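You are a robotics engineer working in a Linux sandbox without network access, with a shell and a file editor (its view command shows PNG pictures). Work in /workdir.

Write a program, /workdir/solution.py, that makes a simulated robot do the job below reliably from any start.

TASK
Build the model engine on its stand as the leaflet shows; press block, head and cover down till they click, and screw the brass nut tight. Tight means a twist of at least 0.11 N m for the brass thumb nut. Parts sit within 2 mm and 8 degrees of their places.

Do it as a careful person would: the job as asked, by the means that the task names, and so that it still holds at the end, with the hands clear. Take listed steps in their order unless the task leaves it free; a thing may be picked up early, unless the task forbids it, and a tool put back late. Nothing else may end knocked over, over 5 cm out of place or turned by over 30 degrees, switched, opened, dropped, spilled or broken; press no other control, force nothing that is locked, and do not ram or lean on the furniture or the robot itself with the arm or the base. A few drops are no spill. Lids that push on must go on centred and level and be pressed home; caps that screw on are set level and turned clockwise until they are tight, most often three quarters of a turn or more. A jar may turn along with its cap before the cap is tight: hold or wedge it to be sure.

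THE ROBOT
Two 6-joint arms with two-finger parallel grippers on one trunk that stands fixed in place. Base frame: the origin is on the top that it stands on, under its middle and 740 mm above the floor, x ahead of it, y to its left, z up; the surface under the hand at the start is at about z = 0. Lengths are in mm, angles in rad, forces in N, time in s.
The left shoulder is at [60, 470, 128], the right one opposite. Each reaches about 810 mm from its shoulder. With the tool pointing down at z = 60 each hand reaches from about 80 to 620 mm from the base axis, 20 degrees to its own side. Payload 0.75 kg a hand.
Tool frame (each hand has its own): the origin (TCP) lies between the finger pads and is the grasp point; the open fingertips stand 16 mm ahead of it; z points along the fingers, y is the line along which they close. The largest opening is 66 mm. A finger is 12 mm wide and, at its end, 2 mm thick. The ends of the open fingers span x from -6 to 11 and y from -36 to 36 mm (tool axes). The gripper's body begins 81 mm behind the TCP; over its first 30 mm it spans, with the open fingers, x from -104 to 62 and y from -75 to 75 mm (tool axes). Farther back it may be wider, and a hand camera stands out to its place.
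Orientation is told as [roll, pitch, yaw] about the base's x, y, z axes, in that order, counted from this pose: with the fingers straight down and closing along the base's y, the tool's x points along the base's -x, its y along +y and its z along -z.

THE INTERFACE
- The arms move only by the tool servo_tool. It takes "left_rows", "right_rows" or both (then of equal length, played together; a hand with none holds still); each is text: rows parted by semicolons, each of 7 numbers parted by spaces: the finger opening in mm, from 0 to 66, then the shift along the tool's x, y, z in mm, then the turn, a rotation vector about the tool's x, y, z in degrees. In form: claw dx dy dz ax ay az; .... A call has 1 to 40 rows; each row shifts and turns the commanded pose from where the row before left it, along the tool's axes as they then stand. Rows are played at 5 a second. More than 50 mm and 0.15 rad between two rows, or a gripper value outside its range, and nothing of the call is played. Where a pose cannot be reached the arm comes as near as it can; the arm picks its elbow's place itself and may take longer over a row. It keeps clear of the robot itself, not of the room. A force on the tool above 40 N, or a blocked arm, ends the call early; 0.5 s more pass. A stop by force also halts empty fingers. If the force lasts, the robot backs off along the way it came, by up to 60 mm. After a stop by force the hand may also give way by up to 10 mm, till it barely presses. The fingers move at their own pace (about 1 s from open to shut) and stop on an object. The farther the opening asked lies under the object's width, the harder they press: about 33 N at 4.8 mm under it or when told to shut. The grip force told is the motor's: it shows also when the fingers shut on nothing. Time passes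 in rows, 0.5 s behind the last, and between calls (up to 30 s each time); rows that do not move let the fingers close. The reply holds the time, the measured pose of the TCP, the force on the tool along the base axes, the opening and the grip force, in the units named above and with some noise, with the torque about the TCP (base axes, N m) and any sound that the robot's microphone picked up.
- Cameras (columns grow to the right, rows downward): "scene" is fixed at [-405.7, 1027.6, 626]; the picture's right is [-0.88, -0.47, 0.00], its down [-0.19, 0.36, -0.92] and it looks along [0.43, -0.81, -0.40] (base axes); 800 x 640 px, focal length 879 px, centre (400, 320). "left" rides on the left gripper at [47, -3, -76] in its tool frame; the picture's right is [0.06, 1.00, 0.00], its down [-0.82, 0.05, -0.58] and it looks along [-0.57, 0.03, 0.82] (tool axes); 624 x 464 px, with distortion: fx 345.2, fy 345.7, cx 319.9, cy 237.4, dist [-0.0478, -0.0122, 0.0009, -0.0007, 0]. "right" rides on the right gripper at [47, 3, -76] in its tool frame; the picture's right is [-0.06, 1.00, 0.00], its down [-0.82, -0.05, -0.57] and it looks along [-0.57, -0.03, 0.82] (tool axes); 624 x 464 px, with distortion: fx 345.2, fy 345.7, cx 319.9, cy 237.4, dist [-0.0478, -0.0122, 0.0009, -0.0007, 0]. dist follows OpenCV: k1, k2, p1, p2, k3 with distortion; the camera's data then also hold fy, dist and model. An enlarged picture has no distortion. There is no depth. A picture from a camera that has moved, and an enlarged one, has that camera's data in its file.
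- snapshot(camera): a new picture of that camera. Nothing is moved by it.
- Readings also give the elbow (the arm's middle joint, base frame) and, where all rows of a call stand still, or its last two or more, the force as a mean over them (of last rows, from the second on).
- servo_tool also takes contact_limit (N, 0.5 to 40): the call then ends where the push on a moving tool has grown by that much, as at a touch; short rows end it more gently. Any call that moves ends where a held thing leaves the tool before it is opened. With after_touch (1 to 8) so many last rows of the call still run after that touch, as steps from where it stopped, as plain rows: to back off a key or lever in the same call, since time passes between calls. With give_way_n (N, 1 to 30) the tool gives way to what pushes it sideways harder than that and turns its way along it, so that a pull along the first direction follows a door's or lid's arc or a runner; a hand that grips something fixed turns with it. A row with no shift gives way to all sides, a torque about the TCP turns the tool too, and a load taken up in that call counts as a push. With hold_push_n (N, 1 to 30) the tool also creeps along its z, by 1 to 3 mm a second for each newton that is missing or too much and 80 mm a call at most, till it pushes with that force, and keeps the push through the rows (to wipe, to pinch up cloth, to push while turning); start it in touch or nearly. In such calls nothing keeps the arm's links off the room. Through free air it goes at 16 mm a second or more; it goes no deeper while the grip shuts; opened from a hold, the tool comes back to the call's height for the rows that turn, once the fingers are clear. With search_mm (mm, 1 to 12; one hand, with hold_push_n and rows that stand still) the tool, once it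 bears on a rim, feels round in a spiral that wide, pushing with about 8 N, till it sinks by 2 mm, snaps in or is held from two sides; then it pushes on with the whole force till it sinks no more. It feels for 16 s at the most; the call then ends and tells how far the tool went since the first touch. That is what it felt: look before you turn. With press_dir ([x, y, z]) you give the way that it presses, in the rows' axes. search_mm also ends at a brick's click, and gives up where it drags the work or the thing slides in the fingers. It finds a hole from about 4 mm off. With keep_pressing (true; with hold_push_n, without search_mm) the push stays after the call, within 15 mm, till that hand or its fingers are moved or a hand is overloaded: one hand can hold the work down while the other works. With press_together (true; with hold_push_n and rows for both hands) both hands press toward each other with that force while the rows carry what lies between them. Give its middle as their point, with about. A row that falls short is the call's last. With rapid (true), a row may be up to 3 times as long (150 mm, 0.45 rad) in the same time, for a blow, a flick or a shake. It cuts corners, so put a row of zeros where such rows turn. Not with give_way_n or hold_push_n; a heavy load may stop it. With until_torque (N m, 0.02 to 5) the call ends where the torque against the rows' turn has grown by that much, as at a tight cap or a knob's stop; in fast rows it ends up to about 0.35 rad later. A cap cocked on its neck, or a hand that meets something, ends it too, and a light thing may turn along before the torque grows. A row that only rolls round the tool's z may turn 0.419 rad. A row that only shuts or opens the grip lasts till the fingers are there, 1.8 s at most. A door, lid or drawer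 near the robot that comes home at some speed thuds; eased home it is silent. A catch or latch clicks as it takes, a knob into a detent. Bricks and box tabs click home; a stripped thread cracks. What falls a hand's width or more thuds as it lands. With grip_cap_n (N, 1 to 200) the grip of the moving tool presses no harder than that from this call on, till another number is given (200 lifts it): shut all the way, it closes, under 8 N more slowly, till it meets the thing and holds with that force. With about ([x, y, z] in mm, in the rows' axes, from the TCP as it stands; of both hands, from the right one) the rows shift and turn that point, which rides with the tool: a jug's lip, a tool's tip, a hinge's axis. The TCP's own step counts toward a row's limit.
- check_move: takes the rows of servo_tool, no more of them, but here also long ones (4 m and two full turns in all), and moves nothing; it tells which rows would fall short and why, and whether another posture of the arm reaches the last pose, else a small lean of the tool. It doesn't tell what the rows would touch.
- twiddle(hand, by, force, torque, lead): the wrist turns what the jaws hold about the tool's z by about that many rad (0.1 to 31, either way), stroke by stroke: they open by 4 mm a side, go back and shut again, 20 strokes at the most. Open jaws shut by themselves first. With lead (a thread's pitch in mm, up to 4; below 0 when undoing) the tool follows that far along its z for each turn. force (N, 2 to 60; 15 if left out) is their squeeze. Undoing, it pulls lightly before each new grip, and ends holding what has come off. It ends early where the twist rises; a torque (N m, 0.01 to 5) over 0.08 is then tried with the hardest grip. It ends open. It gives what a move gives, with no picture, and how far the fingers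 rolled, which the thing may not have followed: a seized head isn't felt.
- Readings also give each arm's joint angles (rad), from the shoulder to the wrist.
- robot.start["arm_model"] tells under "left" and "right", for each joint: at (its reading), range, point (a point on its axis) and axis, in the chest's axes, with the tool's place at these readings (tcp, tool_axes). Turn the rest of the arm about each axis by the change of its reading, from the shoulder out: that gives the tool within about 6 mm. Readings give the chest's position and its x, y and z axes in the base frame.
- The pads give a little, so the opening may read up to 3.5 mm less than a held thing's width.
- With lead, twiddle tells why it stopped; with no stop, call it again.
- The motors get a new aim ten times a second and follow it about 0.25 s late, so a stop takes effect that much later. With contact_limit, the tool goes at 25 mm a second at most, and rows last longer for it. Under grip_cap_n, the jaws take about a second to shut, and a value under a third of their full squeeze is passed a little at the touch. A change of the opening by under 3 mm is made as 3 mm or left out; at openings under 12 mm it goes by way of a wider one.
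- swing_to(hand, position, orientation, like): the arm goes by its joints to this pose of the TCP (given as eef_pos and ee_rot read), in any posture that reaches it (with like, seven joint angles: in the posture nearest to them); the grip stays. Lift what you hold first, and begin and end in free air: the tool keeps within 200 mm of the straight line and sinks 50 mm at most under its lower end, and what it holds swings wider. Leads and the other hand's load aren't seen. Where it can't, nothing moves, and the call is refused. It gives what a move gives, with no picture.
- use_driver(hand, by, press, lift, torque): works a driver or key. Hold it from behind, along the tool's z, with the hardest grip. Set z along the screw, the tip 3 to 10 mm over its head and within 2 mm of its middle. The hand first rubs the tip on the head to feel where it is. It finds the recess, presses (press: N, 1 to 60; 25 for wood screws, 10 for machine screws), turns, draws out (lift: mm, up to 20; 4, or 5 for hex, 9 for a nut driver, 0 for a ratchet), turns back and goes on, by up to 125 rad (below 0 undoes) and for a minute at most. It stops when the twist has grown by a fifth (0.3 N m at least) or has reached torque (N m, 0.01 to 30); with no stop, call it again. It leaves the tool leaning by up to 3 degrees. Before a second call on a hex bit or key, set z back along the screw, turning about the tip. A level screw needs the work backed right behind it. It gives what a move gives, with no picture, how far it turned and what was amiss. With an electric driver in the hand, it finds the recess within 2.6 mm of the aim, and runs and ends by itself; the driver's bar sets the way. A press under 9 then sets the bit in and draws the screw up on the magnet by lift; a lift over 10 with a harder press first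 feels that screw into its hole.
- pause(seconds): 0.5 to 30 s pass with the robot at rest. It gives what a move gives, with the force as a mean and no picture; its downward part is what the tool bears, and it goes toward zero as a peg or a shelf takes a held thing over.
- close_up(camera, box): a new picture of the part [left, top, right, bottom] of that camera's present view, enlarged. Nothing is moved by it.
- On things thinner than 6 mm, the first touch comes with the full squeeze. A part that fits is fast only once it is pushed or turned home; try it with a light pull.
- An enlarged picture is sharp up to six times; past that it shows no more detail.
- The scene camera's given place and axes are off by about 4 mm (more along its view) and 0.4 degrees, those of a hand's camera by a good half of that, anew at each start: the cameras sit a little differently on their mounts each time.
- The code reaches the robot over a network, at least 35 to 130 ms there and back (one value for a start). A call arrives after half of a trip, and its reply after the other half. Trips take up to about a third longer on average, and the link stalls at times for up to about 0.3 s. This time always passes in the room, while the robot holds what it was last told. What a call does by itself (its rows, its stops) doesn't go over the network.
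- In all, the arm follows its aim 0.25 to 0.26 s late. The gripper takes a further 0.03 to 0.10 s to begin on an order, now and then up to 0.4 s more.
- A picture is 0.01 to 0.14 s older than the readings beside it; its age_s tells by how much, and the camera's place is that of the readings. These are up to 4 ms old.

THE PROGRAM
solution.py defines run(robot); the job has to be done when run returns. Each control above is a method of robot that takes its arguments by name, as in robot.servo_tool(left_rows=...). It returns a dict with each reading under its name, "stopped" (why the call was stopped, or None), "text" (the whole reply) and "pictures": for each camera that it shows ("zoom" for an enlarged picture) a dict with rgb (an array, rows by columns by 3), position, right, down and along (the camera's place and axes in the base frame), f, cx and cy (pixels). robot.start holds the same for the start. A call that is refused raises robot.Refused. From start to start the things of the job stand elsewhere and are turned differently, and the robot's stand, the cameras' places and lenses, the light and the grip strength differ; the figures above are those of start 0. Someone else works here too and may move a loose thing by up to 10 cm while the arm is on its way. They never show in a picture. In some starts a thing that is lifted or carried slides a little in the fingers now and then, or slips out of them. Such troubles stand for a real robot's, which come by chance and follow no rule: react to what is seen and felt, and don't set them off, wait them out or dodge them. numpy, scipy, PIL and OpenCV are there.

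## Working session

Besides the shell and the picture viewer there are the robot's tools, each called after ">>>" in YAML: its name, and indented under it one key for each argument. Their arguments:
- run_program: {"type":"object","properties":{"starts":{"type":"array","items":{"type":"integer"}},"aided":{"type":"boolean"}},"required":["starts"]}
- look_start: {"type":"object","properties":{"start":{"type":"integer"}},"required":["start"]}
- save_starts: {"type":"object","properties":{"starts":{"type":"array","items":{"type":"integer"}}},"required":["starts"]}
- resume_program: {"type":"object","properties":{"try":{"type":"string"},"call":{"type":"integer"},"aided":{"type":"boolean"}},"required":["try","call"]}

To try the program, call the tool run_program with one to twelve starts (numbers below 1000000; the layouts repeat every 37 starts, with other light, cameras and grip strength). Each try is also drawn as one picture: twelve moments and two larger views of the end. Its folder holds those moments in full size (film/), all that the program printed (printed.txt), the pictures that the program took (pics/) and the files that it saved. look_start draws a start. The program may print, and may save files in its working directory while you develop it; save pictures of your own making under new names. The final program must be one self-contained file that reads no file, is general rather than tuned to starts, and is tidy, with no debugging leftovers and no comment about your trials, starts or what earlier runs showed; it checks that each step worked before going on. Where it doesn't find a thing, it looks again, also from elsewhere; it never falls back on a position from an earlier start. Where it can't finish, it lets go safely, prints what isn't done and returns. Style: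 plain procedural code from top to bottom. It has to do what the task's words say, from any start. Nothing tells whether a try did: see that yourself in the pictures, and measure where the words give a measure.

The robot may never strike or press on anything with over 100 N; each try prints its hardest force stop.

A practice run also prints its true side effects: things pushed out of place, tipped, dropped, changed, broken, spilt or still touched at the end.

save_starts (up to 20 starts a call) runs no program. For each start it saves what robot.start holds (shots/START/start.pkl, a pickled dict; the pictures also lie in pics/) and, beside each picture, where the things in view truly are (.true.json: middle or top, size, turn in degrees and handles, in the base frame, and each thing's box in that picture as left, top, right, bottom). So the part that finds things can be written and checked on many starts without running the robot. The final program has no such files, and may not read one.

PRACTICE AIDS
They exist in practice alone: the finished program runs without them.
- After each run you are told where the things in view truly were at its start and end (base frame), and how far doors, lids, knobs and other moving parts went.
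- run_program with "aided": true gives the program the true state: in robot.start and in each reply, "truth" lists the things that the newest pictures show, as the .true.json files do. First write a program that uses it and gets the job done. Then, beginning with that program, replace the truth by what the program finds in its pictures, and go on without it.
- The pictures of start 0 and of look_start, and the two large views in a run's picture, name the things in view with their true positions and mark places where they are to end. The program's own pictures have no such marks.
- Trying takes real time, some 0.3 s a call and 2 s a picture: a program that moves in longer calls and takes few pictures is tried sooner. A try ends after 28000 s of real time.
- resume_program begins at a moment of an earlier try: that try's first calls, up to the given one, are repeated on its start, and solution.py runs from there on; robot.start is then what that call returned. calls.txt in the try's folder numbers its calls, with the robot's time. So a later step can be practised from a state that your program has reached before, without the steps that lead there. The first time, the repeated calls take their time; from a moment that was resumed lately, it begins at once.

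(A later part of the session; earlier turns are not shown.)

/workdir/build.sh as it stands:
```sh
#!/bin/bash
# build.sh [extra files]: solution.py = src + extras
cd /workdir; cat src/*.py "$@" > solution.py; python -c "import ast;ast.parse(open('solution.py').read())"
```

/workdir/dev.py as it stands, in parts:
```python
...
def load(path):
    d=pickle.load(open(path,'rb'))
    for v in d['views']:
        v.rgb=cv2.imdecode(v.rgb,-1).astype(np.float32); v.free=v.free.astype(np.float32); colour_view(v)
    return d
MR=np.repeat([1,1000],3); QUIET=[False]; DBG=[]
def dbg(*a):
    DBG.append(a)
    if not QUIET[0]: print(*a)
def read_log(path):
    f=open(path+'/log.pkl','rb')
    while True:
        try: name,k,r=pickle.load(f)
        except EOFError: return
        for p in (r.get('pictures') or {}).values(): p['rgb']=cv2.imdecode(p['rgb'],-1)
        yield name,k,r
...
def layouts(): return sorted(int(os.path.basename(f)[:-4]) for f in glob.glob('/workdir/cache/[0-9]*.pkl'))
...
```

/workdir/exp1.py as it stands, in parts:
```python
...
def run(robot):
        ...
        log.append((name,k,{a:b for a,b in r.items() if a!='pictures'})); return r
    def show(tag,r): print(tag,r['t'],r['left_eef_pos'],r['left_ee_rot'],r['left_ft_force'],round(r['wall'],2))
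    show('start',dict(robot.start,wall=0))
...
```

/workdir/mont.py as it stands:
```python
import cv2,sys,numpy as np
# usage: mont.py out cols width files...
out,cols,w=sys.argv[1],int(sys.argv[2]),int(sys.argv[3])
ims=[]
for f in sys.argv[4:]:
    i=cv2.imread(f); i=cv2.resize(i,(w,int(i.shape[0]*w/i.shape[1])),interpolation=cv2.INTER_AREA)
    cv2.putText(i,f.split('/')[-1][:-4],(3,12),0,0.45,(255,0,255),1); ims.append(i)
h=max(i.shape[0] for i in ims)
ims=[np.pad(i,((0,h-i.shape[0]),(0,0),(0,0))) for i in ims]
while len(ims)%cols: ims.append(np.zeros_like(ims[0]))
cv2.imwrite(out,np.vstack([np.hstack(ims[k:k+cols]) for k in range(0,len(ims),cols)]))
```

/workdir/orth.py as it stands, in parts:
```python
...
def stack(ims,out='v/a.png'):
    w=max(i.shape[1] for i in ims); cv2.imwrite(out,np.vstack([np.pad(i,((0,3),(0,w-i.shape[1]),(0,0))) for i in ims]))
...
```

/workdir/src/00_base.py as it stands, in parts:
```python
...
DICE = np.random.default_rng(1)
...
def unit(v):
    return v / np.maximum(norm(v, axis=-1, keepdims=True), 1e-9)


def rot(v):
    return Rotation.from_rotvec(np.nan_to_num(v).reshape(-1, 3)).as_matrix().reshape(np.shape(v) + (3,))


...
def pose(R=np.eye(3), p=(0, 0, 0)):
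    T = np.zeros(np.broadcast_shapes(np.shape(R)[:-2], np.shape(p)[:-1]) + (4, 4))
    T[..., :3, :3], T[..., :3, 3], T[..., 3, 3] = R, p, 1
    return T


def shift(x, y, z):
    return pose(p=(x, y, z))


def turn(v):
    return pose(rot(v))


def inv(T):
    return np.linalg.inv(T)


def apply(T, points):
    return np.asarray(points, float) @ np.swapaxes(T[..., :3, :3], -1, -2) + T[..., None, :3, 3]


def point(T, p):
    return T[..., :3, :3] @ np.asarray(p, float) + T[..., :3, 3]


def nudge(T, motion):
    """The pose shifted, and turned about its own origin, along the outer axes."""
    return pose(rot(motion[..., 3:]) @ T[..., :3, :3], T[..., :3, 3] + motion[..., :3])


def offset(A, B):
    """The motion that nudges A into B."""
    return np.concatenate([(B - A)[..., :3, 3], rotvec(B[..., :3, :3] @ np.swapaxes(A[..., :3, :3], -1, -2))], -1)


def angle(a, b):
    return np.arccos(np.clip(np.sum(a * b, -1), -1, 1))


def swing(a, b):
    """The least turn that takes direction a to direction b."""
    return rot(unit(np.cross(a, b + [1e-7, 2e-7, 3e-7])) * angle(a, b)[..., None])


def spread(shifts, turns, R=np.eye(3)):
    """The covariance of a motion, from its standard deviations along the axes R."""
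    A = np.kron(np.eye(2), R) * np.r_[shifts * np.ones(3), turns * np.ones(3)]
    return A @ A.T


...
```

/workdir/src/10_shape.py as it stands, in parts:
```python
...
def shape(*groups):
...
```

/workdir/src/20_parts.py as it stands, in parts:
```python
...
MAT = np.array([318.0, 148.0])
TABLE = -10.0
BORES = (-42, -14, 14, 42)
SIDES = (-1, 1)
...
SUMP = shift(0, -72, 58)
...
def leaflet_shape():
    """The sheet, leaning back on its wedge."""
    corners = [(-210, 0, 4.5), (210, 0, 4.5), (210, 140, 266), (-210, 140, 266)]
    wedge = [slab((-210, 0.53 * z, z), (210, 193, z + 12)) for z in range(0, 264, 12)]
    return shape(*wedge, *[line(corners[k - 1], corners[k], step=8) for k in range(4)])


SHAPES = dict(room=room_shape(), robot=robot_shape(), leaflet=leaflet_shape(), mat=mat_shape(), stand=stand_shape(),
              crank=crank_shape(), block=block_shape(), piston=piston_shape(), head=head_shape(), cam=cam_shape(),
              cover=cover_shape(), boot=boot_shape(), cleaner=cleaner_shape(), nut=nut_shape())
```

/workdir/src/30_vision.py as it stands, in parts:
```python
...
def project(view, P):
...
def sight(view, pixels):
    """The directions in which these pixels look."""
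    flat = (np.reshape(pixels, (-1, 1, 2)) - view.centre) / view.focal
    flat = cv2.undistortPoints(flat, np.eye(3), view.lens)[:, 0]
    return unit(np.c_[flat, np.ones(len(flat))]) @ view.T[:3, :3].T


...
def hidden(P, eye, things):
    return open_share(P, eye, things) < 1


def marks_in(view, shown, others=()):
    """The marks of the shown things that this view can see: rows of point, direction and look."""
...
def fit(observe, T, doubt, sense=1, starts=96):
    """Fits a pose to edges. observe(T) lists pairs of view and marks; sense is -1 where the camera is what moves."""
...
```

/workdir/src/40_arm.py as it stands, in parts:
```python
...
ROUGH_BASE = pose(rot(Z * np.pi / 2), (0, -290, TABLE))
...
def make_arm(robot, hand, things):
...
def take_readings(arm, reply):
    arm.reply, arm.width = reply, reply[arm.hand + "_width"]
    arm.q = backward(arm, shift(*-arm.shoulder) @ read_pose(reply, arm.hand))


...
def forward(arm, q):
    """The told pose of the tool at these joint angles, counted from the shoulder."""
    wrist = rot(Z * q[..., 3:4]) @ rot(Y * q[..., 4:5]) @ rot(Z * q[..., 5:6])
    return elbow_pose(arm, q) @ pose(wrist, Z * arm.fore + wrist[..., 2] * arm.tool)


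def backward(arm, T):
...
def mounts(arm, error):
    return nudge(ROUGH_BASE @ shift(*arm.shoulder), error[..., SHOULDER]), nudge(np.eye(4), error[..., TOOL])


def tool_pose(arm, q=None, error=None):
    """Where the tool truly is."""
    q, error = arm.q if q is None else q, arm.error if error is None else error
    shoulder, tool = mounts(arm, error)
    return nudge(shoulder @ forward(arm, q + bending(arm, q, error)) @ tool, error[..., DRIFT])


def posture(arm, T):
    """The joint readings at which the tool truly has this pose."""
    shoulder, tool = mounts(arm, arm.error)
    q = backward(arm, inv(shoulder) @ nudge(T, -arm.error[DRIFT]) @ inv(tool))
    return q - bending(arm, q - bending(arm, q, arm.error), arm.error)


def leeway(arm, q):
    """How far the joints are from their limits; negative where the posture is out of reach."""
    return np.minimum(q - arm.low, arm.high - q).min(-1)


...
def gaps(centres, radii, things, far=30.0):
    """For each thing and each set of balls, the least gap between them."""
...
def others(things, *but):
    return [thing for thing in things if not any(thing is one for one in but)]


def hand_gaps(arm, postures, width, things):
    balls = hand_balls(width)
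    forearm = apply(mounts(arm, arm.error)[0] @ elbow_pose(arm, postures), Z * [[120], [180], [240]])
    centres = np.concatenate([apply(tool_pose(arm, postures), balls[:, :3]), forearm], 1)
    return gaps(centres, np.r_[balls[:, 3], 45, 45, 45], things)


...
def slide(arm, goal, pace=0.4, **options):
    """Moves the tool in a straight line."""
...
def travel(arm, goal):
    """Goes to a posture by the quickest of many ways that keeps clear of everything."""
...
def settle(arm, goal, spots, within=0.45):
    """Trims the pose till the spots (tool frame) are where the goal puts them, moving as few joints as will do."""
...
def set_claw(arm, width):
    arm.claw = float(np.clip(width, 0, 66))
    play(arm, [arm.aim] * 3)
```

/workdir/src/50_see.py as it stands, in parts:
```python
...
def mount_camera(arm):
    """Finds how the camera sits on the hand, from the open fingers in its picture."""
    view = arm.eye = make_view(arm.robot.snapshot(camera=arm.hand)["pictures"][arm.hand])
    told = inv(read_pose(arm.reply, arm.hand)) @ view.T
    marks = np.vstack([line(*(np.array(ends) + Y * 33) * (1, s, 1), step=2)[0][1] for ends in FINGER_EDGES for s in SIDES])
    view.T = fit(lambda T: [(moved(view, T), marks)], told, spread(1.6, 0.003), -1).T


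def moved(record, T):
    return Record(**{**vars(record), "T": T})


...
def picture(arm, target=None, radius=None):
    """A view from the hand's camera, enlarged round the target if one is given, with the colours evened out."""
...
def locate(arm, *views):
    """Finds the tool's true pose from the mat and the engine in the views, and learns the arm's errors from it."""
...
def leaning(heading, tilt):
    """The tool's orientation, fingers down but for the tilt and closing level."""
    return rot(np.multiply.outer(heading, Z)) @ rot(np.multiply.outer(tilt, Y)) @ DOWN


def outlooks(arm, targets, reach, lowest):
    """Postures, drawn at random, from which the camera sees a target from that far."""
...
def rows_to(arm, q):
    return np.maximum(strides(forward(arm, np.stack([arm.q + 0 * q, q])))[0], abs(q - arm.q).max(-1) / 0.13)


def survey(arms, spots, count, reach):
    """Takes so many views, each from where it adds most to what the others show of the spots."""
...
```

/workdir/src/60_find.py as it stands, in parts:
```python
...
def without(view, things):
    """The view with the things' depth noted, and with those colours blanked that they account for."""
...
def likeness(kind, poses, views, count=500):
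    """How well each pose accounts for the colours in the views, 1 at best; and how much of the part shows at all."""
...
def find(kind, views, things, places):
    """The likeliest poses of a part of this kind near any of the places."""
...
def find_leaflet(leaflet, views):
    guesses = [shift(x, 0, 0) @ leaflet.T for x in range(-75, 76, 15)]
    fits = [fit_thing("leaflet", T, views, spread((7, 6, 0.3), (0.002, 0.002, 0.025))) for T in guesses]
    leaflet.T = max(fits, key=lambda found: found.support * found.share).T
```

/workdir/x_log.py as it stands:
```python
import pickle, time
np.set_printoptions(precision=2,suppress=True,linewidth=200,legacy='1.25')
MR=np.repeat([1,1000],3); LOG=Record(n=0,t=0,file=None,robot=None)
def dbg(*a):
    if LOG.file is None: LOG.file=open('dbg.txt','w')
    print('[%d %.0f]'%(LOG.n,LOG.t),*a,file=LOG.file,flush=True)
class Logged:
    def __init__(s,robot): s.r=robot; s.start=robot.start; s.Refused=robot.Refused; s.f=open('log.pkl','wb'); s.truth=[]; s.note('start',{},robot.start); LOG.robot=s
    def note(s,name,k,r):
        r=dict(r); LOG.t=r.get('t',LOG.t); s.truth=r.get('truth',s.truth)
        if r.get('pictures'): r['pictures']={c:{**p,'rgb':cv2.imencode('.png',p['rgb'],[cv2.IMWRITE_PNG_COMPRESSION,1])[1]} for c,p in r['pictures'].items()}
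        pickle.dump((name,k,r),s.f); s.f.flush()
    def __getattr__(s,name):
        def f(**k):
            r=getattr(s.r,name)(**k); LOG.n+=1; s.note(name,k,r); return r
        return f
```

```bash
cd /workdir && sed -i 's/slab((-210, 0.53 \* z, z), (210, 193, z + 12))/slab((-210, 0.53 * z, z), (210, 193, z + 12))/' src/20_parts.py && cat > src/70_plan.py <<'E'
# ---------------------------------------------------------------------------------------------------------------------
# Choosing a grip that suits both where a part lies and where it is to go
# ---------------------------------------------------------------------------------------------------------------------

PAD = np.array([2.5, 0, 10])

# width: across the grip. spots: where on the part the pads may bear. lean: the most the fingers may lean from straight.
# entry: how high over its seat the part first meets the engine. drop: how high over it the part is let go.
GRIPS = dict(
    crank=Record(width=27, spots=[(0, 0, z) for z in (-6.5, 6.5)], lean=0.6, entry=12, drop=0),
    block=Record(width=54, spots=[(0, 0, 52)], lean=0.6, entry=10, drop=0),
    piston=Record(width=23, spots=[(0, 0, 17)], lean=1.2, entry=22, drop=13),
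    head=Record(width=54, spots=[(x, 0, 15) for x in (-32, 32)], lean=0.5, entry=10, drop=0),
    cam=Record(width=6, spots=[(0, 0, z) for z in (0, 28)], lean=0.5, entry=11, drop=0),
    cover=Record(width=54, spots=[(0, 0, 17)], lean=0.6, entry=16, drop=0),
    boot=Record(width=14, spots=[(0, 0, 6)], lean=1.2, entry=11, drop=0),
    cleaner=Record(width=50, spots=[(0, 0, 1.5)], lean=0.7, entry=28, drop=0),
    nut=Record(width=26, spots=[(0, 0, 2.5)], lean=1.0, entry=14, drop=4))


def grips(kind):
    """Poses of the tool on the part, and how awkward each is."""
    grip = GRIPS[kind]
    leans = np.linspace(-1, 1, 1 + 2 * round(grip.lean / 0.15)) * grip.lean
    poses, costs = [], []
    for spot, lean, side in itertools.product(grip.spots, leans, SIDES):
        if kind in ("crank", "cam"):
            R = leaning(0, side * np.pi / 2 + lean)
        elif kind in BOXES or side > 0:
            R = leaning(np.pi * (side < 0), lean)
        else:
            continue
        poses.append(pose(R, spot - R @ PAD))
        costs.append(2 * lean ** 2)
    return np.array(poses), np.array(costs)


def spins(kind, T):
    """The poses that come to the same thing for this part."""
    return T @ turn(np.arange(1 if kind in BOXES else 36)[:, None] * np.pi / 18 * Z)


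def opening(kind, spare):
    return min(66, GRIPS[kind].width + 2 * spare)


def strain(arm, tools, width, things):
    """How hard it is to work at each tool pose and to get away from it: for the joints, and for want of room."""
    poses = tools.reshape(-1, 4, 4)
    q = posture(arm, np.stack([poses, poses @ shift(0, 0, -15), poses @ shift(0, 0, -40), shift(0, 0, 45) @ poses]))
    slack = np.where(np.ptp(q, axis=0).max(-1) < 0.7, leeway(arm, q).min(0), -1)
    able = (slack > 0) & (poses[:, 2, 2] < -0.25)
    costs = np.full(len(poses), np.inf)
    if able.any():
        room = np.array([hand_gaps(arm, stage[able], width, things) for stage in q]).min((0, 1))
        costs[able] = 0.1 / (slack[able] + 0.03) + 2 * np.exp(-room / 6) + 8 * np.exp(np.minimum(-room, 50))
    return costs.reshape(tools.shape[:-2])


def plan(arms, thing, goal):
    """The best way for one hand to take the part from where it lies to the goal."""
    kind, things, best = thing.kind, others(arms[0].things, thing), Record(cost=np.inf)
    holds, awkward = grips(kind)
    takes, puts = (spins(kind, T) @ holds[:, None] for T in (thing.T, goal))
    for arm in arms:
        put = strain(arm, puts, opening(kind, 2.5), things)
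        for spare in (6, 3.5) if put.min() < np.inf else ():
            take = strain(arm, takes, opening(kind, spare), things)
            costs = awkward + take.min(1) + put.min(1) + 8 / spare
            k = costs.argmin()
            if costs[k] < best.cost:
                best = Record(cost=costs[k], arm=arm, opening=opening(kind, spare),
                              take=takes[k, take[k].argmin()], put=puts[k, put[k].argmin()])
    return best


E
cat > src/80_hand.py <<'E'
# ---------------------------------------------------------------------------------------------------------------------
# Handling a part
# ---------------------------------------------------------------------------------------------------------------------

def centre(thing):
    return point(thing.T, SHAPES[thing.kind].middle)


def look_at(arm, thing):
    """A wide and an enlarged view of the part from where the hand is, once the hand's true pose is known."""
    wide = picture(arm)
    locate(arm, wide)
    close = picture(arm, centre(thing), 1.15 * SHAPES[thing.kind].radius + 8)
    return [without(view, others(arm.things, thing)) for view in (wide, close)]


def examine(arms, thing):
    """Looks at a loose part from two sides and finds it anew. Tells whether it is there."""
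    target, things, views = centre(thing), others(arms[0].things, thing), []
    arm = arms[int(target[0] > 0)]
    skin = apply(thing.T, SHAPES[thing.kind].skin[:12, :3] * 0.6 + 0.4 * Z * HEARTS[thing.kind][1])
    for _ in range(2):
        q = outlooks(arm, np.tile(target, (600, 1)), 190 + SHAPES[thing.kind].radius, 60)[:60]
        if not len(q):
            return False
        eyes = (tool_pose(arm, q) @ arm.eye.T)[:, :3, 3]
        ways = unit(eyes - target)
        worth = np.minimum(angle(ways, Z), 0.7) - 2 * np.array([hidden(skin, eye, things).mean() for eye in eyes])
        worth += sum(np.minimum(angle(ways, unit(view.T[:3, 3] - target)), 0.9) for view in views)
        travel(arm, q[np.argmax(worth + mat_in_view(arm, q) - rows_to(arm, q) / 60)])
        views += look_at(arm, thing)
    places = DICE.normal(point(thing.T, Z * HEARTS[thing.kind][1]), 12, (4000, 3))
    found = find(thing.kind, views[1::2], things, places)
    dbg('examine', thing.kind, [np.array([f.match, f.share, f.support, f.T[2, 2]]) for f in found[:3]], found and offset(thing.T, found[0].T)[:3])
    if found and found[0].worth > 0.1:
        thing.T = found[0].T
    show('ex', views[1::2], thing)
    return bool(found) and found[0].worth > 0.1


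def mat_in_view(arm, q):
    """How well the camera would see the mat from each posture, 1 at best."""
    eyes = tool_pose(arm, q) @ arm.eye.T
    rays = sight(moved(arm.eye, np.eye(4)), np.mgrid[30:624:80, 20:150:60].T) @ np.swapaxes(eyes[:, :3, :3], 1, 2)
    ground = eyes[:, None, :2, 3] + rays[..., :2] * eyes[:, None, 2:3, 3] / np.maximum(-rays[..., 2:], 0.01)
    return np.minimum(2 * (abs(ground) < MAT).all(-1).mean(1), 1)


def refit(thing, view, doubt, things):
    """Fits the part anew in one view, close to where it was."""
    heart = shift(*SHAPES[thing.kind].middle)
    found = fit(lambda at: [(view, marks_in(view, [moved(thing, at @ inv(heart))], others(things, thing)))],
                thing.T @ heart, doubt)
    found.T = found.T @ inv(heart)
    found.match = likeness(thing.kind, found.T[None], [view])[0][0]
    dbg('refit', thing.kind, '%.2f %.2f %d' % (found.match, found.share, found.support), offset(thing.T, found.T) * MR)
    show('fit', [view], moved(thing, found.T))
    return found


def pick(arm, thing, way):
    """Takes hold of the part and lifts it."""
    grip, back = inv(thing.T) @ way.take, shift(0, 0, -40)
    travel(arm, posture(arm, way.take @ back))
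    found = refit(thing, look_at(arm, thing)[1], spread((1.2, 1.2, 0.5), 0.03), arm.things)
    thing.T, take = found.T, found.T @ grip
    set_claw(arm, way.opening)
    slide(arm, take @ shift(0, 0, -16))
    settle(arm, take @ shift(0, 0, -16), [PAD], 1.0)
    slide(arm, take, 0.15)
    settle(arm, take, [PAD], 1.0)
    dbg('take', offset(tool_pose(arm), take) * MR)
    arm.held, arm.hold = thing, inv(tool_pose(arm)) @ thing.T
    set_claw(arm, 0)
    dbg('width', arm.width, arm.reply[arm.hand + '_grip_force'])
    arm.hold = nudge(inv(grip), offset(inv(grip), arm.hold) * [1, 0, 1, 0, 1, 0])
    slide(arm, shift(0, 0, 40) @ tool_pose(arm), 0.2)
    check_hold(arm)


def check_hold(arm):
    """Measures how the part sits in the fingers."""
    thing = arm.held
    view = look_at(arm, thing)[1]
    found = refit(thing, view, spread((1.5, 0.5, 1.5), (0.02, 0.08, 0.02), tool_pose(arm)[:3, :3]), arm.things)
    thing.T, arm.hold = found.T, inv(tool_pose(arm)) @ found.T


def aligned(arm, goal, tool):
    """The tool's pose, near the given one, at which the held part is at the goal."""
    if arm.held.kind in BOXES:
        return goal @ inv(arm.hold)
    R = (tool @ arm.hold)[:3, :3]
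    return pose(swing(R[:, 2], goal[:3, 2]) @ R, goal[:3, 3]) @ inv(arm.hold)


FEET = dict(crank=[(0, 0, -61), (0, 0, 61)], cam=[(0, 0, -55), (0, 0, 55)], piston=[(0, 0, 1)], boot=[(0, 0, -12)],
            cleaner=[(0, 0, -7)], nut=[(0, 0, -6)], **dict.fromkeys(BOXES, [(-61, -19, 0), (61, -19, 0)]))


def put(arm, goal, way):
    """Lowers the held part to the goal and lets go."""
    thing, grip = arm.held, GRIPS[arm.held.kind]

    def over(height):
        return shift(0, 0, height) @ aligned(arm, goal, way.put)

    travel(arm, posture(arm, over(grip.entry + 30)))
    check_hold(arm)
    slide(arm, over(grip.entry + 4), 0.2)
    check_hold(arm)
    settle(arm, over(grip.entry + 2), apply(arm.hold, FEET[thing.kind]))
    dbg('hover', offset(goal, thing.T)[:3])
    for height in np.linspace(grip.entry - 3, grip.drop - 1, 3):
        slide(arm, over(height), 0.06, free=False)
        dbg('down', height, offset(over(0), tool_pose(arm)) * MR, arm.reply[arm.hand + '_ft_force'], arm.reply['stopped'])
    check_hold(arm)
    arm.held = None
    set_claw(arm, opening(thing.kind, 2.5))
    slide(arm, tool_pose(arm) @ shift(0, 0, -40), 0.2)
    set_claw(arm, 66)
    thing.T = goal
    thing.T = refit(thing, look_at(arm, thing)[1], spread((1, 1, 3), 0.02), arm.things).T


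ALONG = turn(Y * np.pi / 2)
STEPS = [("crank", ALONG), ("block", np.eye(4)), *[("piston", shift(x, 0, 42)) for x in BORES], ("head", shift(0, 0, 66)),
         *[("cam", shift(0, y, 99) @ ALONG) for y in (14, -14)], ("cover", shift(0, 0, 90)),
         *[("boot", shift(x, 0, 120.4)) for x in BORES], ("cleaner", shift(0, 58, 103)), ("nut", shift(0, 58, 116.5))]


E
cat >> x_log.py <<'E'
def show(tag,views,thing):
    for k,v in enumerate(views):
        im=np.clip(v.rgb,0,255).astype(np.uint8)[:,:,::-1].copy()
        m=marks_in(v,[thing])
        for a in project(v,m[:,:3]): cv2.circle(im,tuple((a*16).astype(int).tolist()),20,(255,0,255),-1,cv2.LINE_AA,4)
        cv2.putText(im,'%d %s %s'%(LOG.n,tag,thing.kind),(3,24),0,.9,(0,255,255),2)
        cv2.imwrite('s%04d_%d_%s_%s.jpg'%(LOG.n,k,tag,thing.kind),im)
E
cat > x_try.py <<'E'
KIT=['block','cover','head','crank','cleaner','cam','cam']+['piston']*4+['nut']+['boot']*4
def run(robot):
    robot=Logged(robot)
    things=[Record(kind='room',T=np.eye(4),landmark=False),Record(kind='robot',T=ROUGH_BASE,landmark=False),Record(kind='leaflet',T=shift(0,175,TABLE),landmark=False),
      Record(kind='mat',T=np.eye(4),landmark=True),Record(kind='stand',T=SUMP,landmark=True)]
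    arms=[make_arm(robot,h,things) for h in('left','right')]
    for a in arms: mount_camera(a)
    arms[0].other,arms[1].other=arms[::-1]
    spots=np.array([(x,y,5) for x in range(-450,451,36) for y in range(-270,251,36)],float)
    spots=spots[~hidden(spots,np.array([0,-60,500.]),things)]
    inner=spots[(abs(spots[:,:2])<MAT+30).all(1)]
    V=survey(arms,inner,4,400)
    things[1].T=pose(ROUGH_BASE[:3,:3],np.mean([mounts(a,a.error)[0][:3,3] for a in arms],0)-[0,60,128])
    V+=survey(arms[::-1],np.r_[spots,inner+[18,18,0]],10,340)
    find_leaflet(things[2],V)
    W=[without(v,things) for v in V]
    places=DICE.uniform((-480,-330,-6),(480,260,50),(150000,3)); places=places[gaps(places[:,None],np.zeros(1),things).min(0)>2]
    for kind in KIT:
        r=find(kind,W,things,places)
        if r and r[0].worth>.13:
            things.append(Record(kind=kind,T=r[0].T,landmark=False,home=False)); W=[without(v,things[-1:]) for v in W]
    for kind,seat in STEPS[:7]:
        thing=[t for t in things[5:] if t.kind==kind and not t.home][0]
        examine(arms,thing)
        way=plan(arms,thing,shift(0,0,GRIPS[kind].drop)@SUMP@seat)
        dbg('PLAN',kind,way.cost)
        if way.cost>30: thing.home=True; continue
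        dbg(way.arm.hand,posture(way.arm,way.take),posture(way.arm,way.put))
        pick(way.arm,thing,way); put(way.arm,SUMP@seat,way); thing.home=True
E
./build.sh x_log.py x_try.py; python - <<'E'
exec(open('/workdir/dev.py').read())
for i in layouts():
    V,T,B=pickle.load(open(f'/workdir/cache/{i}.pkl','rb'))
    print(i,[(t.c.round().tolist(),t.yaw,t.tilt) for t in T if t.kind=='block'],[t.tilt for t in T if t.kind=='piston'],[t.tilt for t in T if t.kind=='boot'],[t.tilt for t in T if t.kind in('nut','cleaner')])
E
```

```text
0 [([-195.0, 85.0, 27.0], 11.0, 90)] [96, 0, 0, 90] [0, 0, 180, 0] [23, 0]
1 [([-218.0, 70.0, 38.0], 0.0, 0)] [90, 0, 90, 90] [0, 0, 0, 0] [14, 0]
2 [([-190.0, 120.0, 27.0], 3.0, 90)] [90, 96, 96, 90] [0, 0, 0, 0] [19, 0]
3 [([-193.0, 105.0, 27.0], 178.0, 90)] [0, 0, 90, 90] [0, 0, 0, 0] [17, 0]
4 [([-212.0, 79.0, 27.0], 194.0, 90)] [0, 90, 90, 180] [0, 0, 0, 0] [0, 21]
5 [([-218.0, 70.0, 38.0], 0.0, 0)] [0, 0, 90, 0] [0, 90, 0, 0] [0, 90]
6 [([-218.0, 70.0, 38.0], 0.0, 0)] [0, 0, 90, 90] [0, 0, 180, 0] [0, 55]
7 [([-218.0, 70.0, 38.0], 0.0, 0)] [0, 0, 90, 90] [0, 0, 0, 0] [0, 0]
8 [([-218.0, 70.0, 38.0], 0.0, 0)] [0, 90, 90, 90] [0, 0, 0, 0] [0, 0]
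9 [([-170.0, 83.0, 27.0], 95.0, 90)] [0, 0, 0, 0] [90, 0, 0, 0] [0, 0]
10 [([-218.0, 70.0, 38.0], 0.0, 0)] [18, 0, 0, 90] [0, 0, 0, 0] [0, 0]
11 [([-218.0, 70.0, 38.0], 0.0, 0)] [36, 50, 0, 43] [0, 0, 0, 0] [15, 0]
12 [([-218.0, 70.0, 38.0], 0.0, 0)] [96, 0, 90, 90] [0, 0, 0, 90] [18, 0]
14 [([-153.0, 74.0, 27.0], 265.0, 90)] [96, 0, 91, 90] [90, 0, 0, 0] [0, 0]
17 [([-178.0, 80.0, 27.0], 60.0, 90)] [90, 0, 0, 90] [180, 0, 52, 0] [0, 0]
28 [([-219.0, 80.0, 27.0], 78.0, 90)] [0, 0, 90, 0] [0, 0, 0, 0] [0, 52]
30 [([-200.0, 79.0, 27.0], -83.0, 90)] [0, 180, 0, 90] [0, 0, 0, 0] [0, 27]
34 [([-207.0, 89.0, 27.0], 235.0, 90)] [0, 0, 96, 0] [0, 0, 0, 0] [17, 0]
```

>>> run_program:
  starts: [10]
  aided: true

```text
start 10: the program ran to its end; ended at 258 s after 175 calls; force stops 0; side effects: none; picture: runs/013_start10/film.png
truly, at the start (base frame, mm): crankshaft middle [285.0, 223.0, 34.0], turned -90.0 degrees; piston middle [212.0, 327.0, 23.0], turned -114.0 degrees; piston middle [212.0, 242.0, 36.0], turned -90.0 degrees; piston middle [162.0, 119.0, 23.0], turned -4.0 degrees; piston middle [455.0, 246.0, 22.0], turned -141.0 degrees; camshaft middle [258.0, -208.0, 25.0], turned -90.0 degrees; camshaft middle [308.0, -208.0, 25.0], turned -90.0 degrees; spark plug boot middle [353.0, -188.0, 23.0], turned -142.0 degrees; spark plug boot middle [474.0, -298.0, 13.0], turned 30.0 degrees; spark plug boot middle [225.0, -202.0, 23.0], turned -122.0 degrees; spark plug boot middle [212.0, -312.0, 23.0], turned 96.0 degrees; air cleaner middle [382.0, -275.0, 17.0], turned 169.0 degrees; cylinder block middle [390.0, 223.0, 48.0], turned -90.0 degrees; cylinder head middle [411.0, 45.0, 39.0], turned -90.0 degrees; cam cover middle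 [420.0, -135.0, 24.0], turned -90.0 degrees; brass thumb nut middle [355.0, -68.0, 17.0], turned 9.0 degrees
truly, at the end (base frame, mm): crankshaft middle [248.0, 5.0, 68.0], turned -90.0 degrees; piston middle [212.0, 327.0, 22.0], turned -114.0 degrees; piston middle [212.0, 242.0, 36.0], turned -90.0 degrees; piston middle [162.0, 119.0, 23.0], turned -4.0 degrees; piston middle [453.0, 245.0, 22.0], turned -141.0 degrees; camshaft middle [258.0, -208.0, 25.0], turned -90.0 degrees; camshaft middle [308.0, -208.0, 25.0], turned -90.0 degrees; spark plug boot middle [353.0, -188.0, 23.0], turned -142.0 degrees; spark plug boot middle [474.0, -298.0, 13.0], turned 30.0 degrees; spark plug boot middle [225.0, -202.0, 23.0], turned -122.0 degrees; spark plug boot middle [212.0, -312.0, 23.0], turned 96.0 degrees; air cleaner middle [382.0, -275.0, 17.0], turned 169.0 degrees; cylinder block middle [248.0, 5.0, 107.0], turned -90.0 degrees; cylinder head middle [271.0, 5.0, 166.0], turned -90.0 degrees; cam cover middle [420.0, -135.0, 24.0], turned -90.0 degrees; brass thumb nut middle [355.0, -68.0, 17.0], turned 9.0 degrees
```

```bash
cd /workdir && tail -n +15 runs/013_start10/dbg.txt | cut -c1-170; python mont.py v/a.png 8 250 runs/013_start10/s0*.jpg
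```

```text
[34 76] locate left True 0.63 434 False [-0.31 -0.66 -0.87  0.79  3.59  0.44] 1.3 1
[37 80] locate left True 0.62 305 False [-0.38  0.67  0.08 -2.48  0.13  1.02] 1.0 1
[38 80] examine crank [array([  0.42,   0.59, 611.02,   0.  ])] [0.1  0.1  0.12]
[38 80] PLAN crank 10.556326075577102
[38 80] left [-0.93  0.17  2.01  0.1   1.02  0.6 ] [-1.22  0.7   1.02  0.03  1.51  0.38]
[40 89] locate left True 0.66 268 False [-0.14  0.78 -0.34 -2.77 -1.19 -2.61] 1.8 1
[41 89] refit crank 0.36 0.58 220 [ 0.07  0.1  -0.15 -0.01 10.01  1.22]
[46 95] take [ 0.77 -0.52  0.02 -2.92 -5.8  -4.28]
[47 96] width 26.4 33.1
[49 99] locate left True 0.61 119 False [ 0.39  0.04 -0.26 -0.64 -0.77  1.28] 2.5 1
[50 99] refit crank 0.24 0.56 194 [ 0.12  0.19  0.19  0.04 -3.49 -7.32]
[52 103] locate left True 0.69 357 False [ 0.4  -0.13  0.34  2.16  3.49  0.14] 1.8 1
[53 103] refit crank 0.35 0.54 189 [ 0.    0.13 -0.03  0.   -0.43 -0.96]
[55 105] locate left True 0.68 296 False [-0.07  0.16 -0.19 -0.98  0.14 -0.29] 1.2 1
[56 105] refit crank 0.26 0.52 179 [ 0.01  0.03  0.08  0.    1.11 -0.49]
[63 113] hover [ 1.02  1.29 16.08]
[64 115] down 9.0 [ 1.12 -0.91  9.15 -1.12  1.26  0.24] [4.6, -13.3, 2.2] None
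[65 116] down 4.0 [ 1.05 -0.24  6.    0.59 -2.79 -1.43] [4.1, -11.6, 1.0] None
[66 118] down -1.0 [ 0.62  0.5   0.31  0.77 -0.8   3.09] [0.5, -3.4, 7.0] None
[67 118] locate left True 0.66 244 False [-0.09 -0.06  0.15  0.91  1.59  0.64] 2.0 1
[68 118] refit crank 0.26 0.51 177 [-0.47 -0.54 -0.13  0.   -0.97  8.25]
[72 123] locate left True 0.75 656 False [-0.03 -0.12 -0.19 -1.23 -0.46 -0.22] 1.1 1
[73 123] refit crank 0.15 0.59 230 [ 0.01 -0.2  -0.03 -0.01 -8.16  8.79]
[75 128] locate left True 0.67 886 False [-0.43  0.04 -0.44 -1.29 -0.8  -0.46] 1.0 1
[78 132] locate left True 0.96 211 False [-0.41 -0.11 -0.13  2.91  0.66 -0.43] 1.1 1
[79 132] examine block [array([  0.71,   0.72, 500.04,   1.  ]), array([  0.73,   0.68, 457.07,   1.  ]), array([  0.74,   0.6 , 276.29,  -1.  ])] [-0.03  0.03 -1.  ]
[79 132] PLAN block 2.0430263248268954
[79 132] left [-0.65  0.27  1.76 -0.03  1.07  0.95] [-1.2   0.53  1.15 -0.02  1.43  0.4 ]
[81 138] locate left True 0.75 437 False [ 0.32 -0.2  -0.02  0.44  1.23 -0.41] 0.7 1
[82 138] refit block 0.36 0.77 164 [-0.42 -0.16  0.49  0.48  7.32 -0.22]
[85 142] take [-0.17  0.37  0.78  2.04  0.72  3.98]
[86 144] width 53.8 32.6
[88 146] locate left True 0.70 269 False [-0.19  0.03 -0.27 -0.01 -2.34 -0.6 ] 3.3 1
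[89 146] refit block 0.25 0.63 125 [ 0.41 -0.12  0.12 -2.04 -0.35  3.16]
[91 151] locate left True 0.85 116 False [ 0.2  -0.04  0.3  -0.01  1.03  0.98] 0.9 1
[92 151] refit block 0.33 0.70 140 [ 0.1   0.18 -0.09  3.66 -1.01  0.19]
[94 153] locate left True 0.84 140 False [ 0.04 -0.14  0.16 -0.07  0.83 -0.12] 0.9 1
[95 153] refit block 0.28 0.69 137 [ 0.07  0.13 -0.    2.26 -0.69  0.14]
[102 162] hover [-0.87  0.04  6.01]
[103 164] down 7.0 [ 0.42  0.21  3.33  0.03 11.62  0.71] [6.0, -16.0, 1.1] None
[104 165] down 3.0 [ 0.54  0.29  1.82 -0.   10.61  1.53] [5.1, -14.9, 4.4] None
[105 166] down -1.0 [0.54 0.18 1.64 2.6  2.46 1.31] [4.3, -12.3, 7.6] None
[106 166] locate left True 0.81 207 False [-0.11  0.22 -0.15 -0.78  0.85 -0.73] 1.7 1
[107 166] refit block 0.28 0.67 133 [-0.01 -0.07  0.07 -1.78 -0.87  0.4 ]
[111 172] locate left True 0.82 527 False [-0.16  0.23  0.18  0.75 -0.42  1.3 ] 1.5 1
[112 172] refit block 0.25 0.77 165 [-0.07  0.5   1.7   4.87  6.81  0.2 ]
[114 176] locate left True 0.58 229 False [ 0.18  0.32 -0.79 -6.26  1.2  -2.7 ] 2.5 1
[117 180] locate left True 0.73 426 False [ 0.18  0.11 -0.14  1.05  0.31  0.36] 0.5 1
[118 180] examine piston [array([  0.7 ,   0.71, 129.74,   1.  ]), array([  0.69,   0.68, 121.58,   1.  ]), array([  0.69,   0.67, 122.52,   1.  ])] [-0.52  0.7  -0.51]
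[118 180] PLAN piston 51.66725844669177
[120 185] locate left True 0.49 120 False [-0.23 -0.05 -0.81 -5.38 -2.97  3.74] 2.8 1
[123 189] locate left True 0.58 174 False [ 0.19  0.1   0.86  0.81  0.76 -1.2 ] 1.6 1
[124 189] examine piston [array([  0.58,   0.67, 138.54,   1.  ]), array([ 0.66,  0.31, 57.46,  0.94]), array([ 0.64,  0.28, 56.01,  0.97])] [-0.03  0.07  0.09]
[124 189] PLAN piston 42.9518544777837
[126 195] locate left True 0.52 189 False [ 0.25  0.06 -0.59 -2.64  1.42 -0.92] 1.6 1
[129 203] locate left True 0.73 361 False [-0.02 -0.05  0.3   6.74  7.28 -0.07] 2.8 1
[130 203] examine piston [array([  0.62,   0.61, 143.81,   0.95]), array([  0.6 ,   0.61, 144.  ,   0.95]), array([  0.61,   0.61, 143.12,   0.95])] [-0.15  0.02 -0.79]
[130 203] PLAN piston 37.14411052260099
[132 209] locate left True 0.97 211 False [-0.71  0.14 -0.16  0.01 -2.49  0.44] 1.2 1
[135 214] locate left True 0.77 585 False [ 0.42 -0.19  0.06  1.96  2.43 -0.12] 1.2 1
[136 214] examine piston [array([  0.7 ,   0.74, 173.79,   0.  ]), array([  0.7 ,   0.74, 172.28,   0.  ]), array([  0.69,   0.73, 173.25,   0.  ])] [ 1.23 -1.64  0.  ]
[136 214] PLAN piston 59.46548499791037
[138 218] locate left True 0.73 492 False [-0.4   0.39 -0.07 -0.39 -0.18 -0.68] 1.0 1
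[141 222] locate left True 0.89 475 False [ 0.64 -0.26 -0.31  1.24  2.04  0.11] 1.4 1
[142 222] examine head [array([  0.77,   0.61, 452.96,   1.  ])] [0.34 0.01 1.17]
[142 222] PLAN head 2.676089814077506
[142 222] left [-0.88  0.62  1.3  -0.03  1.17  0.72] [-1.18  0.4   1.26 -0.02  1.44  0.43]
[144 227] locate left True 0.84 340 False [ 0.04  0.19 -0.19  0.47  0.7   0.56] 0.6 1
[145 227] refit head 0.70 0.70 212 [-0.66  0.19 -0.2  13.88 13.34  1.68]
[148 231] take [ 0.54  0.55  1.09 -2.09  1.08 -0.31]
[149 232] width 53.5 33.4
[151 235] locate left True 0.81 176 False [-0.07 -0.1  -0.12 -0.72 -0.12 -0.09] 1.1 1
[152 235] refit head 0.66 0.70 200 [  0.28   0.08  -0.32 -11.71  -6.33   7.2 ]
[154 239] locate left True 0.89 216 False [ 0.06  0.06  0.09 -1.05  0.66 -0.02] 0.7 1
[155 239] refit head 0.58 0.75 214 [ 0.03 -0.13 -0.05 -9.08 -0.38 -1.1 ]
[157 241] locate left True 0.84 238 False [ 0.39 -0.05 -0.07  1.15  0.46  1.47] 1.9 1
[158 241] refit head 0.50 0.75 212 [ 0.   -0.01  0.01 -0.4  -0.23  0.3 ]
[165 248] hover [ 0.04  0.99 12.29]
[166 250] down 7.0 [0.75 0.97 6.63 6.89 2.4  3.74] [5.0, -14.3, 1.3] None
[167 251] down 3.0 [0.5  0.82 2.91 6.7  0.39 2.25] [5.9, -13.6, 2.0] None
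[168 253] down -1.0 [ 0.5   0.71  2.46  8.46 -4.72  2.11] [5.6, -13.9, 4.1] None
[169 253] locate left True 0.85 255 False [-0.01 -0.21 -0.38  0.87 -0.65  0.03] 1.6 1
[170 253] refit head 0.42 0.74 206 [-0.01  0.02 -0.    1.55  0.69 -0.2 ]
[174 258] locate left True 0.84 520 False [-0.27 -0.06  0.47 -2.24 -0.31 -1.64] 2.6 1
[175 258] refit head 0.26 0.75 224 [0.22 0.65 2.91 4.17 2.97 1.08]
```

View /workdir/v/a.png

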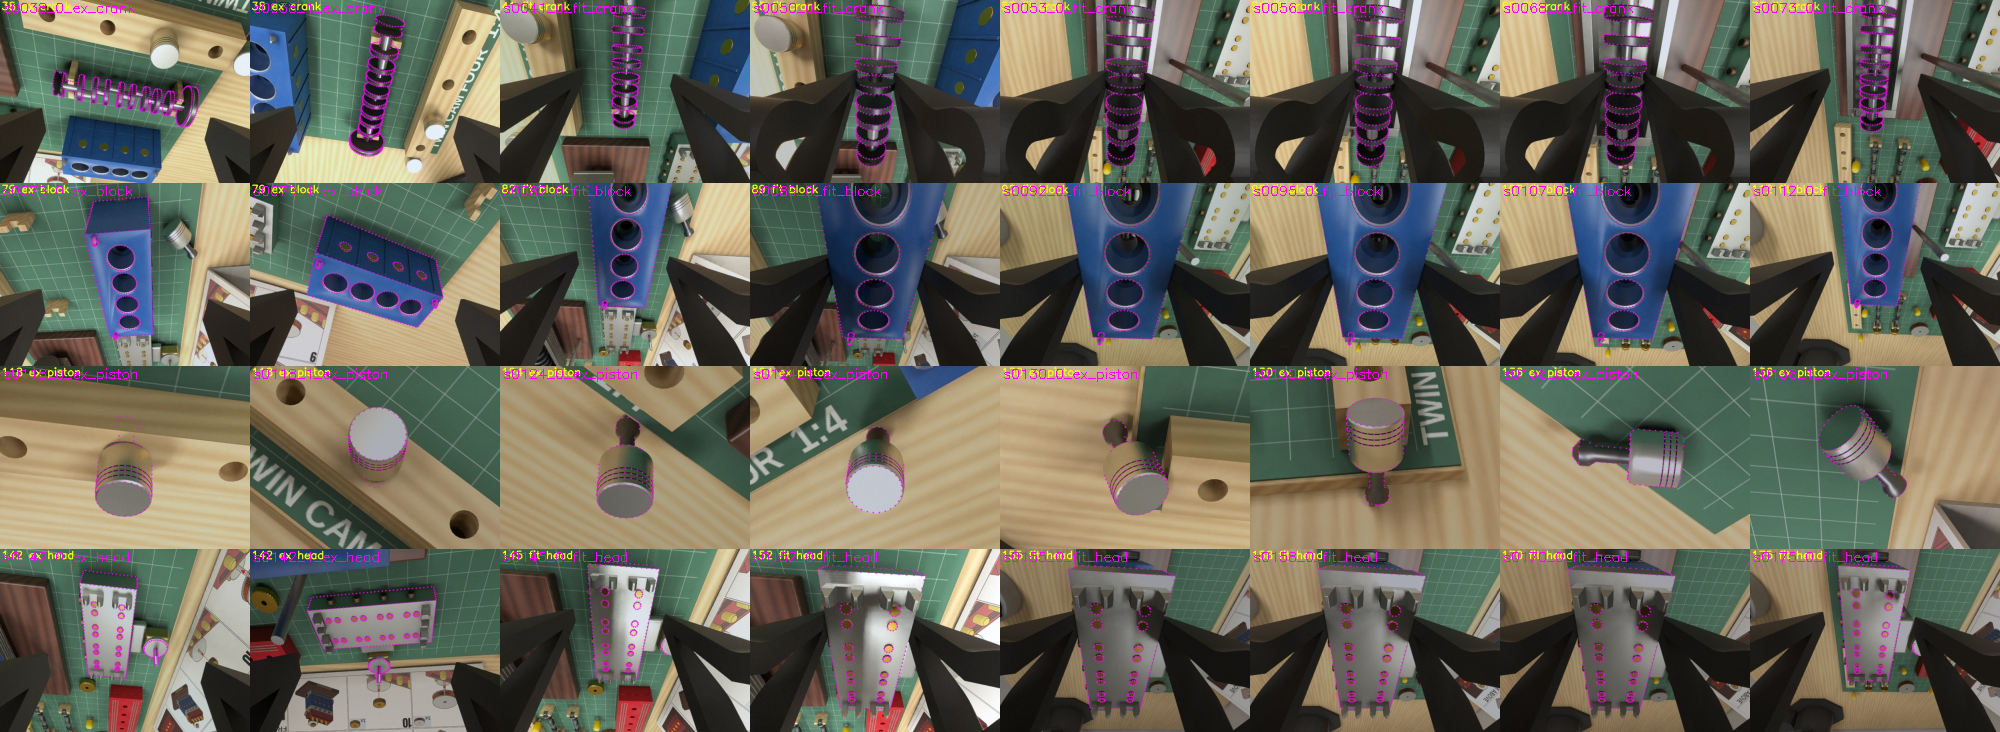

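```bash
cd /workdir && cat >> dev.py <<'E'
def joint_log(path,hand):
    log=read_log(path); rb=Record(start=next(log)[2]); a=make_arm(rb,hand,[]); C=forward(a,a.q); out=[]
    for n,(name,k,r) in enumerate(log,1):
        if hand+'_eef_pos' not in r: continue
        take_readings(a,r)
        if hand+'_rows' in k:
            for row in k[hand+'_rows'].split(';'):
                x=np.array(row.split(),float); C=C@pose(rot(np.radians(x[4:])),x[1:4])
            if r['stopped']: C=forward(a,a.q)
            out.append(Record(n=n,t=r['t'],q=a.q,aim=backward(a,C),rows=k[hand+'_rows'].count(';')+1,F=np.array(r[hand+'_ft_force']),M=np.array(r[hand+'_torque']),r=r))
    return a,out
E
cat > t1.py <<'E'
exec(open('dev.py').read())
np.set_printoptions(precision=1,sign=' ',formatter={'float':lambda x:'%6.1f'%x})
a,L=joint_log('runs/013_start10','left')
for p,c in zip(L,L[1:]):
    if 53<c.n<67 or 92<c.n<106 or 155<c.n<169: print(c.n,c.rows,'daim',(c.aim-p.aim)*1e3,'dq',(c.q-p.q)*1e3,'lead',(c.aim-c.q)*1e3)
E
python t1.py
```

```text
54 5 daim [   7.1    4.1   93.8   -4.9  -92.7   -2.2] dq [   0.7   10.9   65.2   -1.8  -76.5   -6.1] lead [   4.7    1.8   11.0   -9.6   -6.3    1.8]
57 2 daim [   0.0    0.0    0.0    0.0    0.0   -6.3] dq [   0.4    0.4    2.7   -2.2   -2.3   -2.7] lead [   4.4    1.5    8.3   -7.4   -4.1   -1.8]
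58 3 daim [   0.0  -17.2   -0.0   -0.0   -0.0    8.6] dq [   2.0   -1.1    2.6   -1.6   -5.2   -2.0] lead [   2.4  -14.7    5.7   -5.8    1.1    8.9]
59 2 daim [  -0.0   -1.8    0.0    0.2    5.0    2.3] dq [   0.3    1.3   -2.1    1.6   12.0    4.2] lead [   2.1  -17.8    7.8   -7.2   -5.9    6.9]
60 3 daim [   0.0    0.0  -21.3   -0.8    0.0    1.0] dq [   1.2   -0.7  -13.4   -2.3   -0.1   -0.2] lead [   0.9  -17.2   -0.1   -5.8   -5.7    8.2]
61 2 daim [   0.0   -0.0   15.3   -2.8    0.0    1.5] dq [   1.3    0.2    1.8   -4.6   -2.3    7.3] lead [  -0.4  -17.4   13.4   -4.0   -3.4    2.5]
62 2 daim [   0.0    0.0    1.2   -3.2    0.0    0.0] dq [  -0.9    0.7   -1.1    2.4    1.6   -1.9] lead [   0.4  -18.1   15.7   -9.5   -5.0    4.3]
63 2 daim [   0.0    0.0   -1.3    2.1    0.0   -0.0] dq [  -0.4    0.1   -0.3    0.7    2.1   -0.4] lead [   0.9  -18.1   14.6   -8.1   -7.1    4.7]
64 5 daim [  -4.4   -1.8   26.8    0.0  -28.5  -10.1] dq [  -3.6   -1.4   25.6   -1.1  -25.9   -4.2] lead [   0.0  -18.5   15.8   -7.0   -9.7   -1.2]
65 4 daim [   4.1    3.0   11.4    0.0  -14.4    5.5] dq [   1.1   -1.5   12.9    0.7  -15.8    1.8] lead [   3.1  -14.0   14.4   -7.7   -8.3    2.6]
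66 8 daim [   0.1   26.6   10.9   -0.0  -14.2   -7.1] dq [   1.6    4.7   10.9    0.4  -13.6   -3.8] lead [   1.5    7.9   14.5   -8.0   -8.9   -0.7]
93 5 daim [   5.5  -23.1  100.0   -9.0  -86.5    9.1] dq [   0.8    0.1   75.0   -5.6  -80.4    0.3] lead [   2.6  -18.3   14.9   -8.1   -9.1    5.7]
96 2 daim [  -0.0   -0.0    4.6    2.8   -4.1    0.0] dq [   0.4    0.2    4.2    0.8   -2.6    0.4] lead [   2.2  -18.6   15.3   -6.1  -10.7    5.3]
97 3 daim [  -0.0   31.0    0.0   -0.8    0.0   -0.0] dq [   0.6   14.3    4.2   -3.6   -3.8    1.3] lead [   1.6   -1.8   11.1   -3.3   -6.8    4.0]
98 3 daim [  -0.0  -26.8    0.0    0.0   -0.0   -0.0] dq [  -0.4    0.1   -0.4    0.0    0.4   -0.5] lead [   2.0  -28.7   11.5   -3.3   -7.2    4.5]
99 3 daim [  -0.0    0.2    0.0    0.0   -0.0    0.0] dq [   0.1   -0.4    0.1   -0.0    0.4    0.1] lead [   2.0  -28.0   11.4   -3.3   -7.5    4.4]
100 3 daim [  -0.0   -0.1    0.0    0.0    0.0   -0.0] dq [   0.4    0.3   -0.8   -0.0    0.5    0.4] lead [   1.6  -28.4   12.2   -3.3   -8.1    4.1]
101 3 daim [  -0.0    0.5    0.0    0.0   -0.0    0.0] dq [   0.1   -0.8    0.7   -0.0    0.1    0.1] lead [   1.5  -27.0   11.5   -3.3   -8.2    3.9]
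102 3 daim [   0.0   -0.6    0.0    0.0   -0.0  -11.3] dq [   0.1   -0.8    1.1   -0.3   -1.2   -2.8] lead [   1.3  -26.8   10.4   -3.0   -6.9   -4.6]
103 6 daim [   2.0   -1.7   17.8   -4.0  -19.3   12.5] dq [  -0.1   -1.4   11.1    0.2  -14.2    2.1] lead [   3.5  -27.1   17.1   -7.1  -12.1    5.9]
104 5 daim [   0.1    1.4   11.1    0.0  -12.5   -0.0] dq [   0.3    0.3    4.5   -0.4   -5.7   -0.6] lead [   3.3  -26.0   23.7   -6.7  -18.8    6.4]
105 4 daim [   0.1    1.6   10.8    0.0  -12.3   -0.0] dq [  -0.0   -6.9   12.2   -0.4  -13.8    0.2] lead [   3.4  -17.5   22.2   -6.3  -17.3    6.3]
156 5 daim [   0.4   -4.1   93.7   15.4  -95.6   -7.7] dq [   2.2   -0.2   88.7   15.0  -89.6   -5.5] lead [   1.0  -25.4   11.3   -4.9   -9.0    1.0]
159 2 daim [   0.0   -0.0    0.0   -6.9   -0.0   11.7] dq [  -0.1   -0.1    1.5    0.3   -0.5    3.8] lead [   1.2  -25.3    9.8  -12.0   -8.5    8.8]
160 2 daim [  -0.0   -0.0    0.0   -0.2   -0.0    0.0] dq [  -0.4   -1.2    1.5   -0.5   -1.3    2.6] lead [   1.6  -24.1    8.3  -11.8   -7.2    6.2]
161 2 daim [  -0.0   -0.0    0.0    0.8   -0.0  -11.8] dq [  -0.1    0.0   -0.7    0.3    0.8   -9.2] lead [   1.7  -24.1    9.0  -11.3   -8.0    3.5]
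162 2 daim [   0.0   -0.0    0.0    0.3   -0.0    6.2] dq [  -0.6   -1.3    1.7   -0.8   -2.3   -0.6] lead [   2.3  -22.8    7.3  -10.2   -5.7   10.3]
163 2 daim [  -0.0   -0.0    0.0    1.4   -0.0    0.6] dq [  -1.0    0.7   -1.8    2.1    1.1    2.8] lead [   3.4  -23.6    9.1  -10.9   -6.9    8.0]
164 2 daim [   0.0    0.0   -0.0    2.4    0.0    1.7] dq [   1.0   -1.3    2.4   -1.7   -4.8    1.1] lead [   2.3  -22.3    6.7   -6.8   -2.1    8.7]
165 2 daim [   0.0   -0.0    0.0   -2.3    4.5   -0.6] dq [  -0.4   -0.3    0.0   -1.8    1.0   -0.2] lead [   2.7  -22.0    6.6   -7.3    1.4    8.4]
166 5 daim [   1.0    0.2   24.5   -2.3  -29.6    0.5] dq [  -0.1    0.8   18.3    0.6  -22.6   -0.4] lead [   3.8  -22.6   12.9  -10.3   -5.6    9.2]
167 4 daim [   0.1    1.0   11.8    0.0  -12.8   -0.3] dq [   0.4   -1.5   14.8   -0.9  -15.1    1.4] lead [   3.5  -20.1    9.9   -9.4   -3.3    7.5]
168 4 daim [   0.1    0.0   11.5    0.0  -12.7   -0.3] dq [  -0.1   -4.0    7.8   -0.2   -9.2   -0.2] lead [   3.7  -16.0   13.6   -9.2   -6.8    7.4]
```

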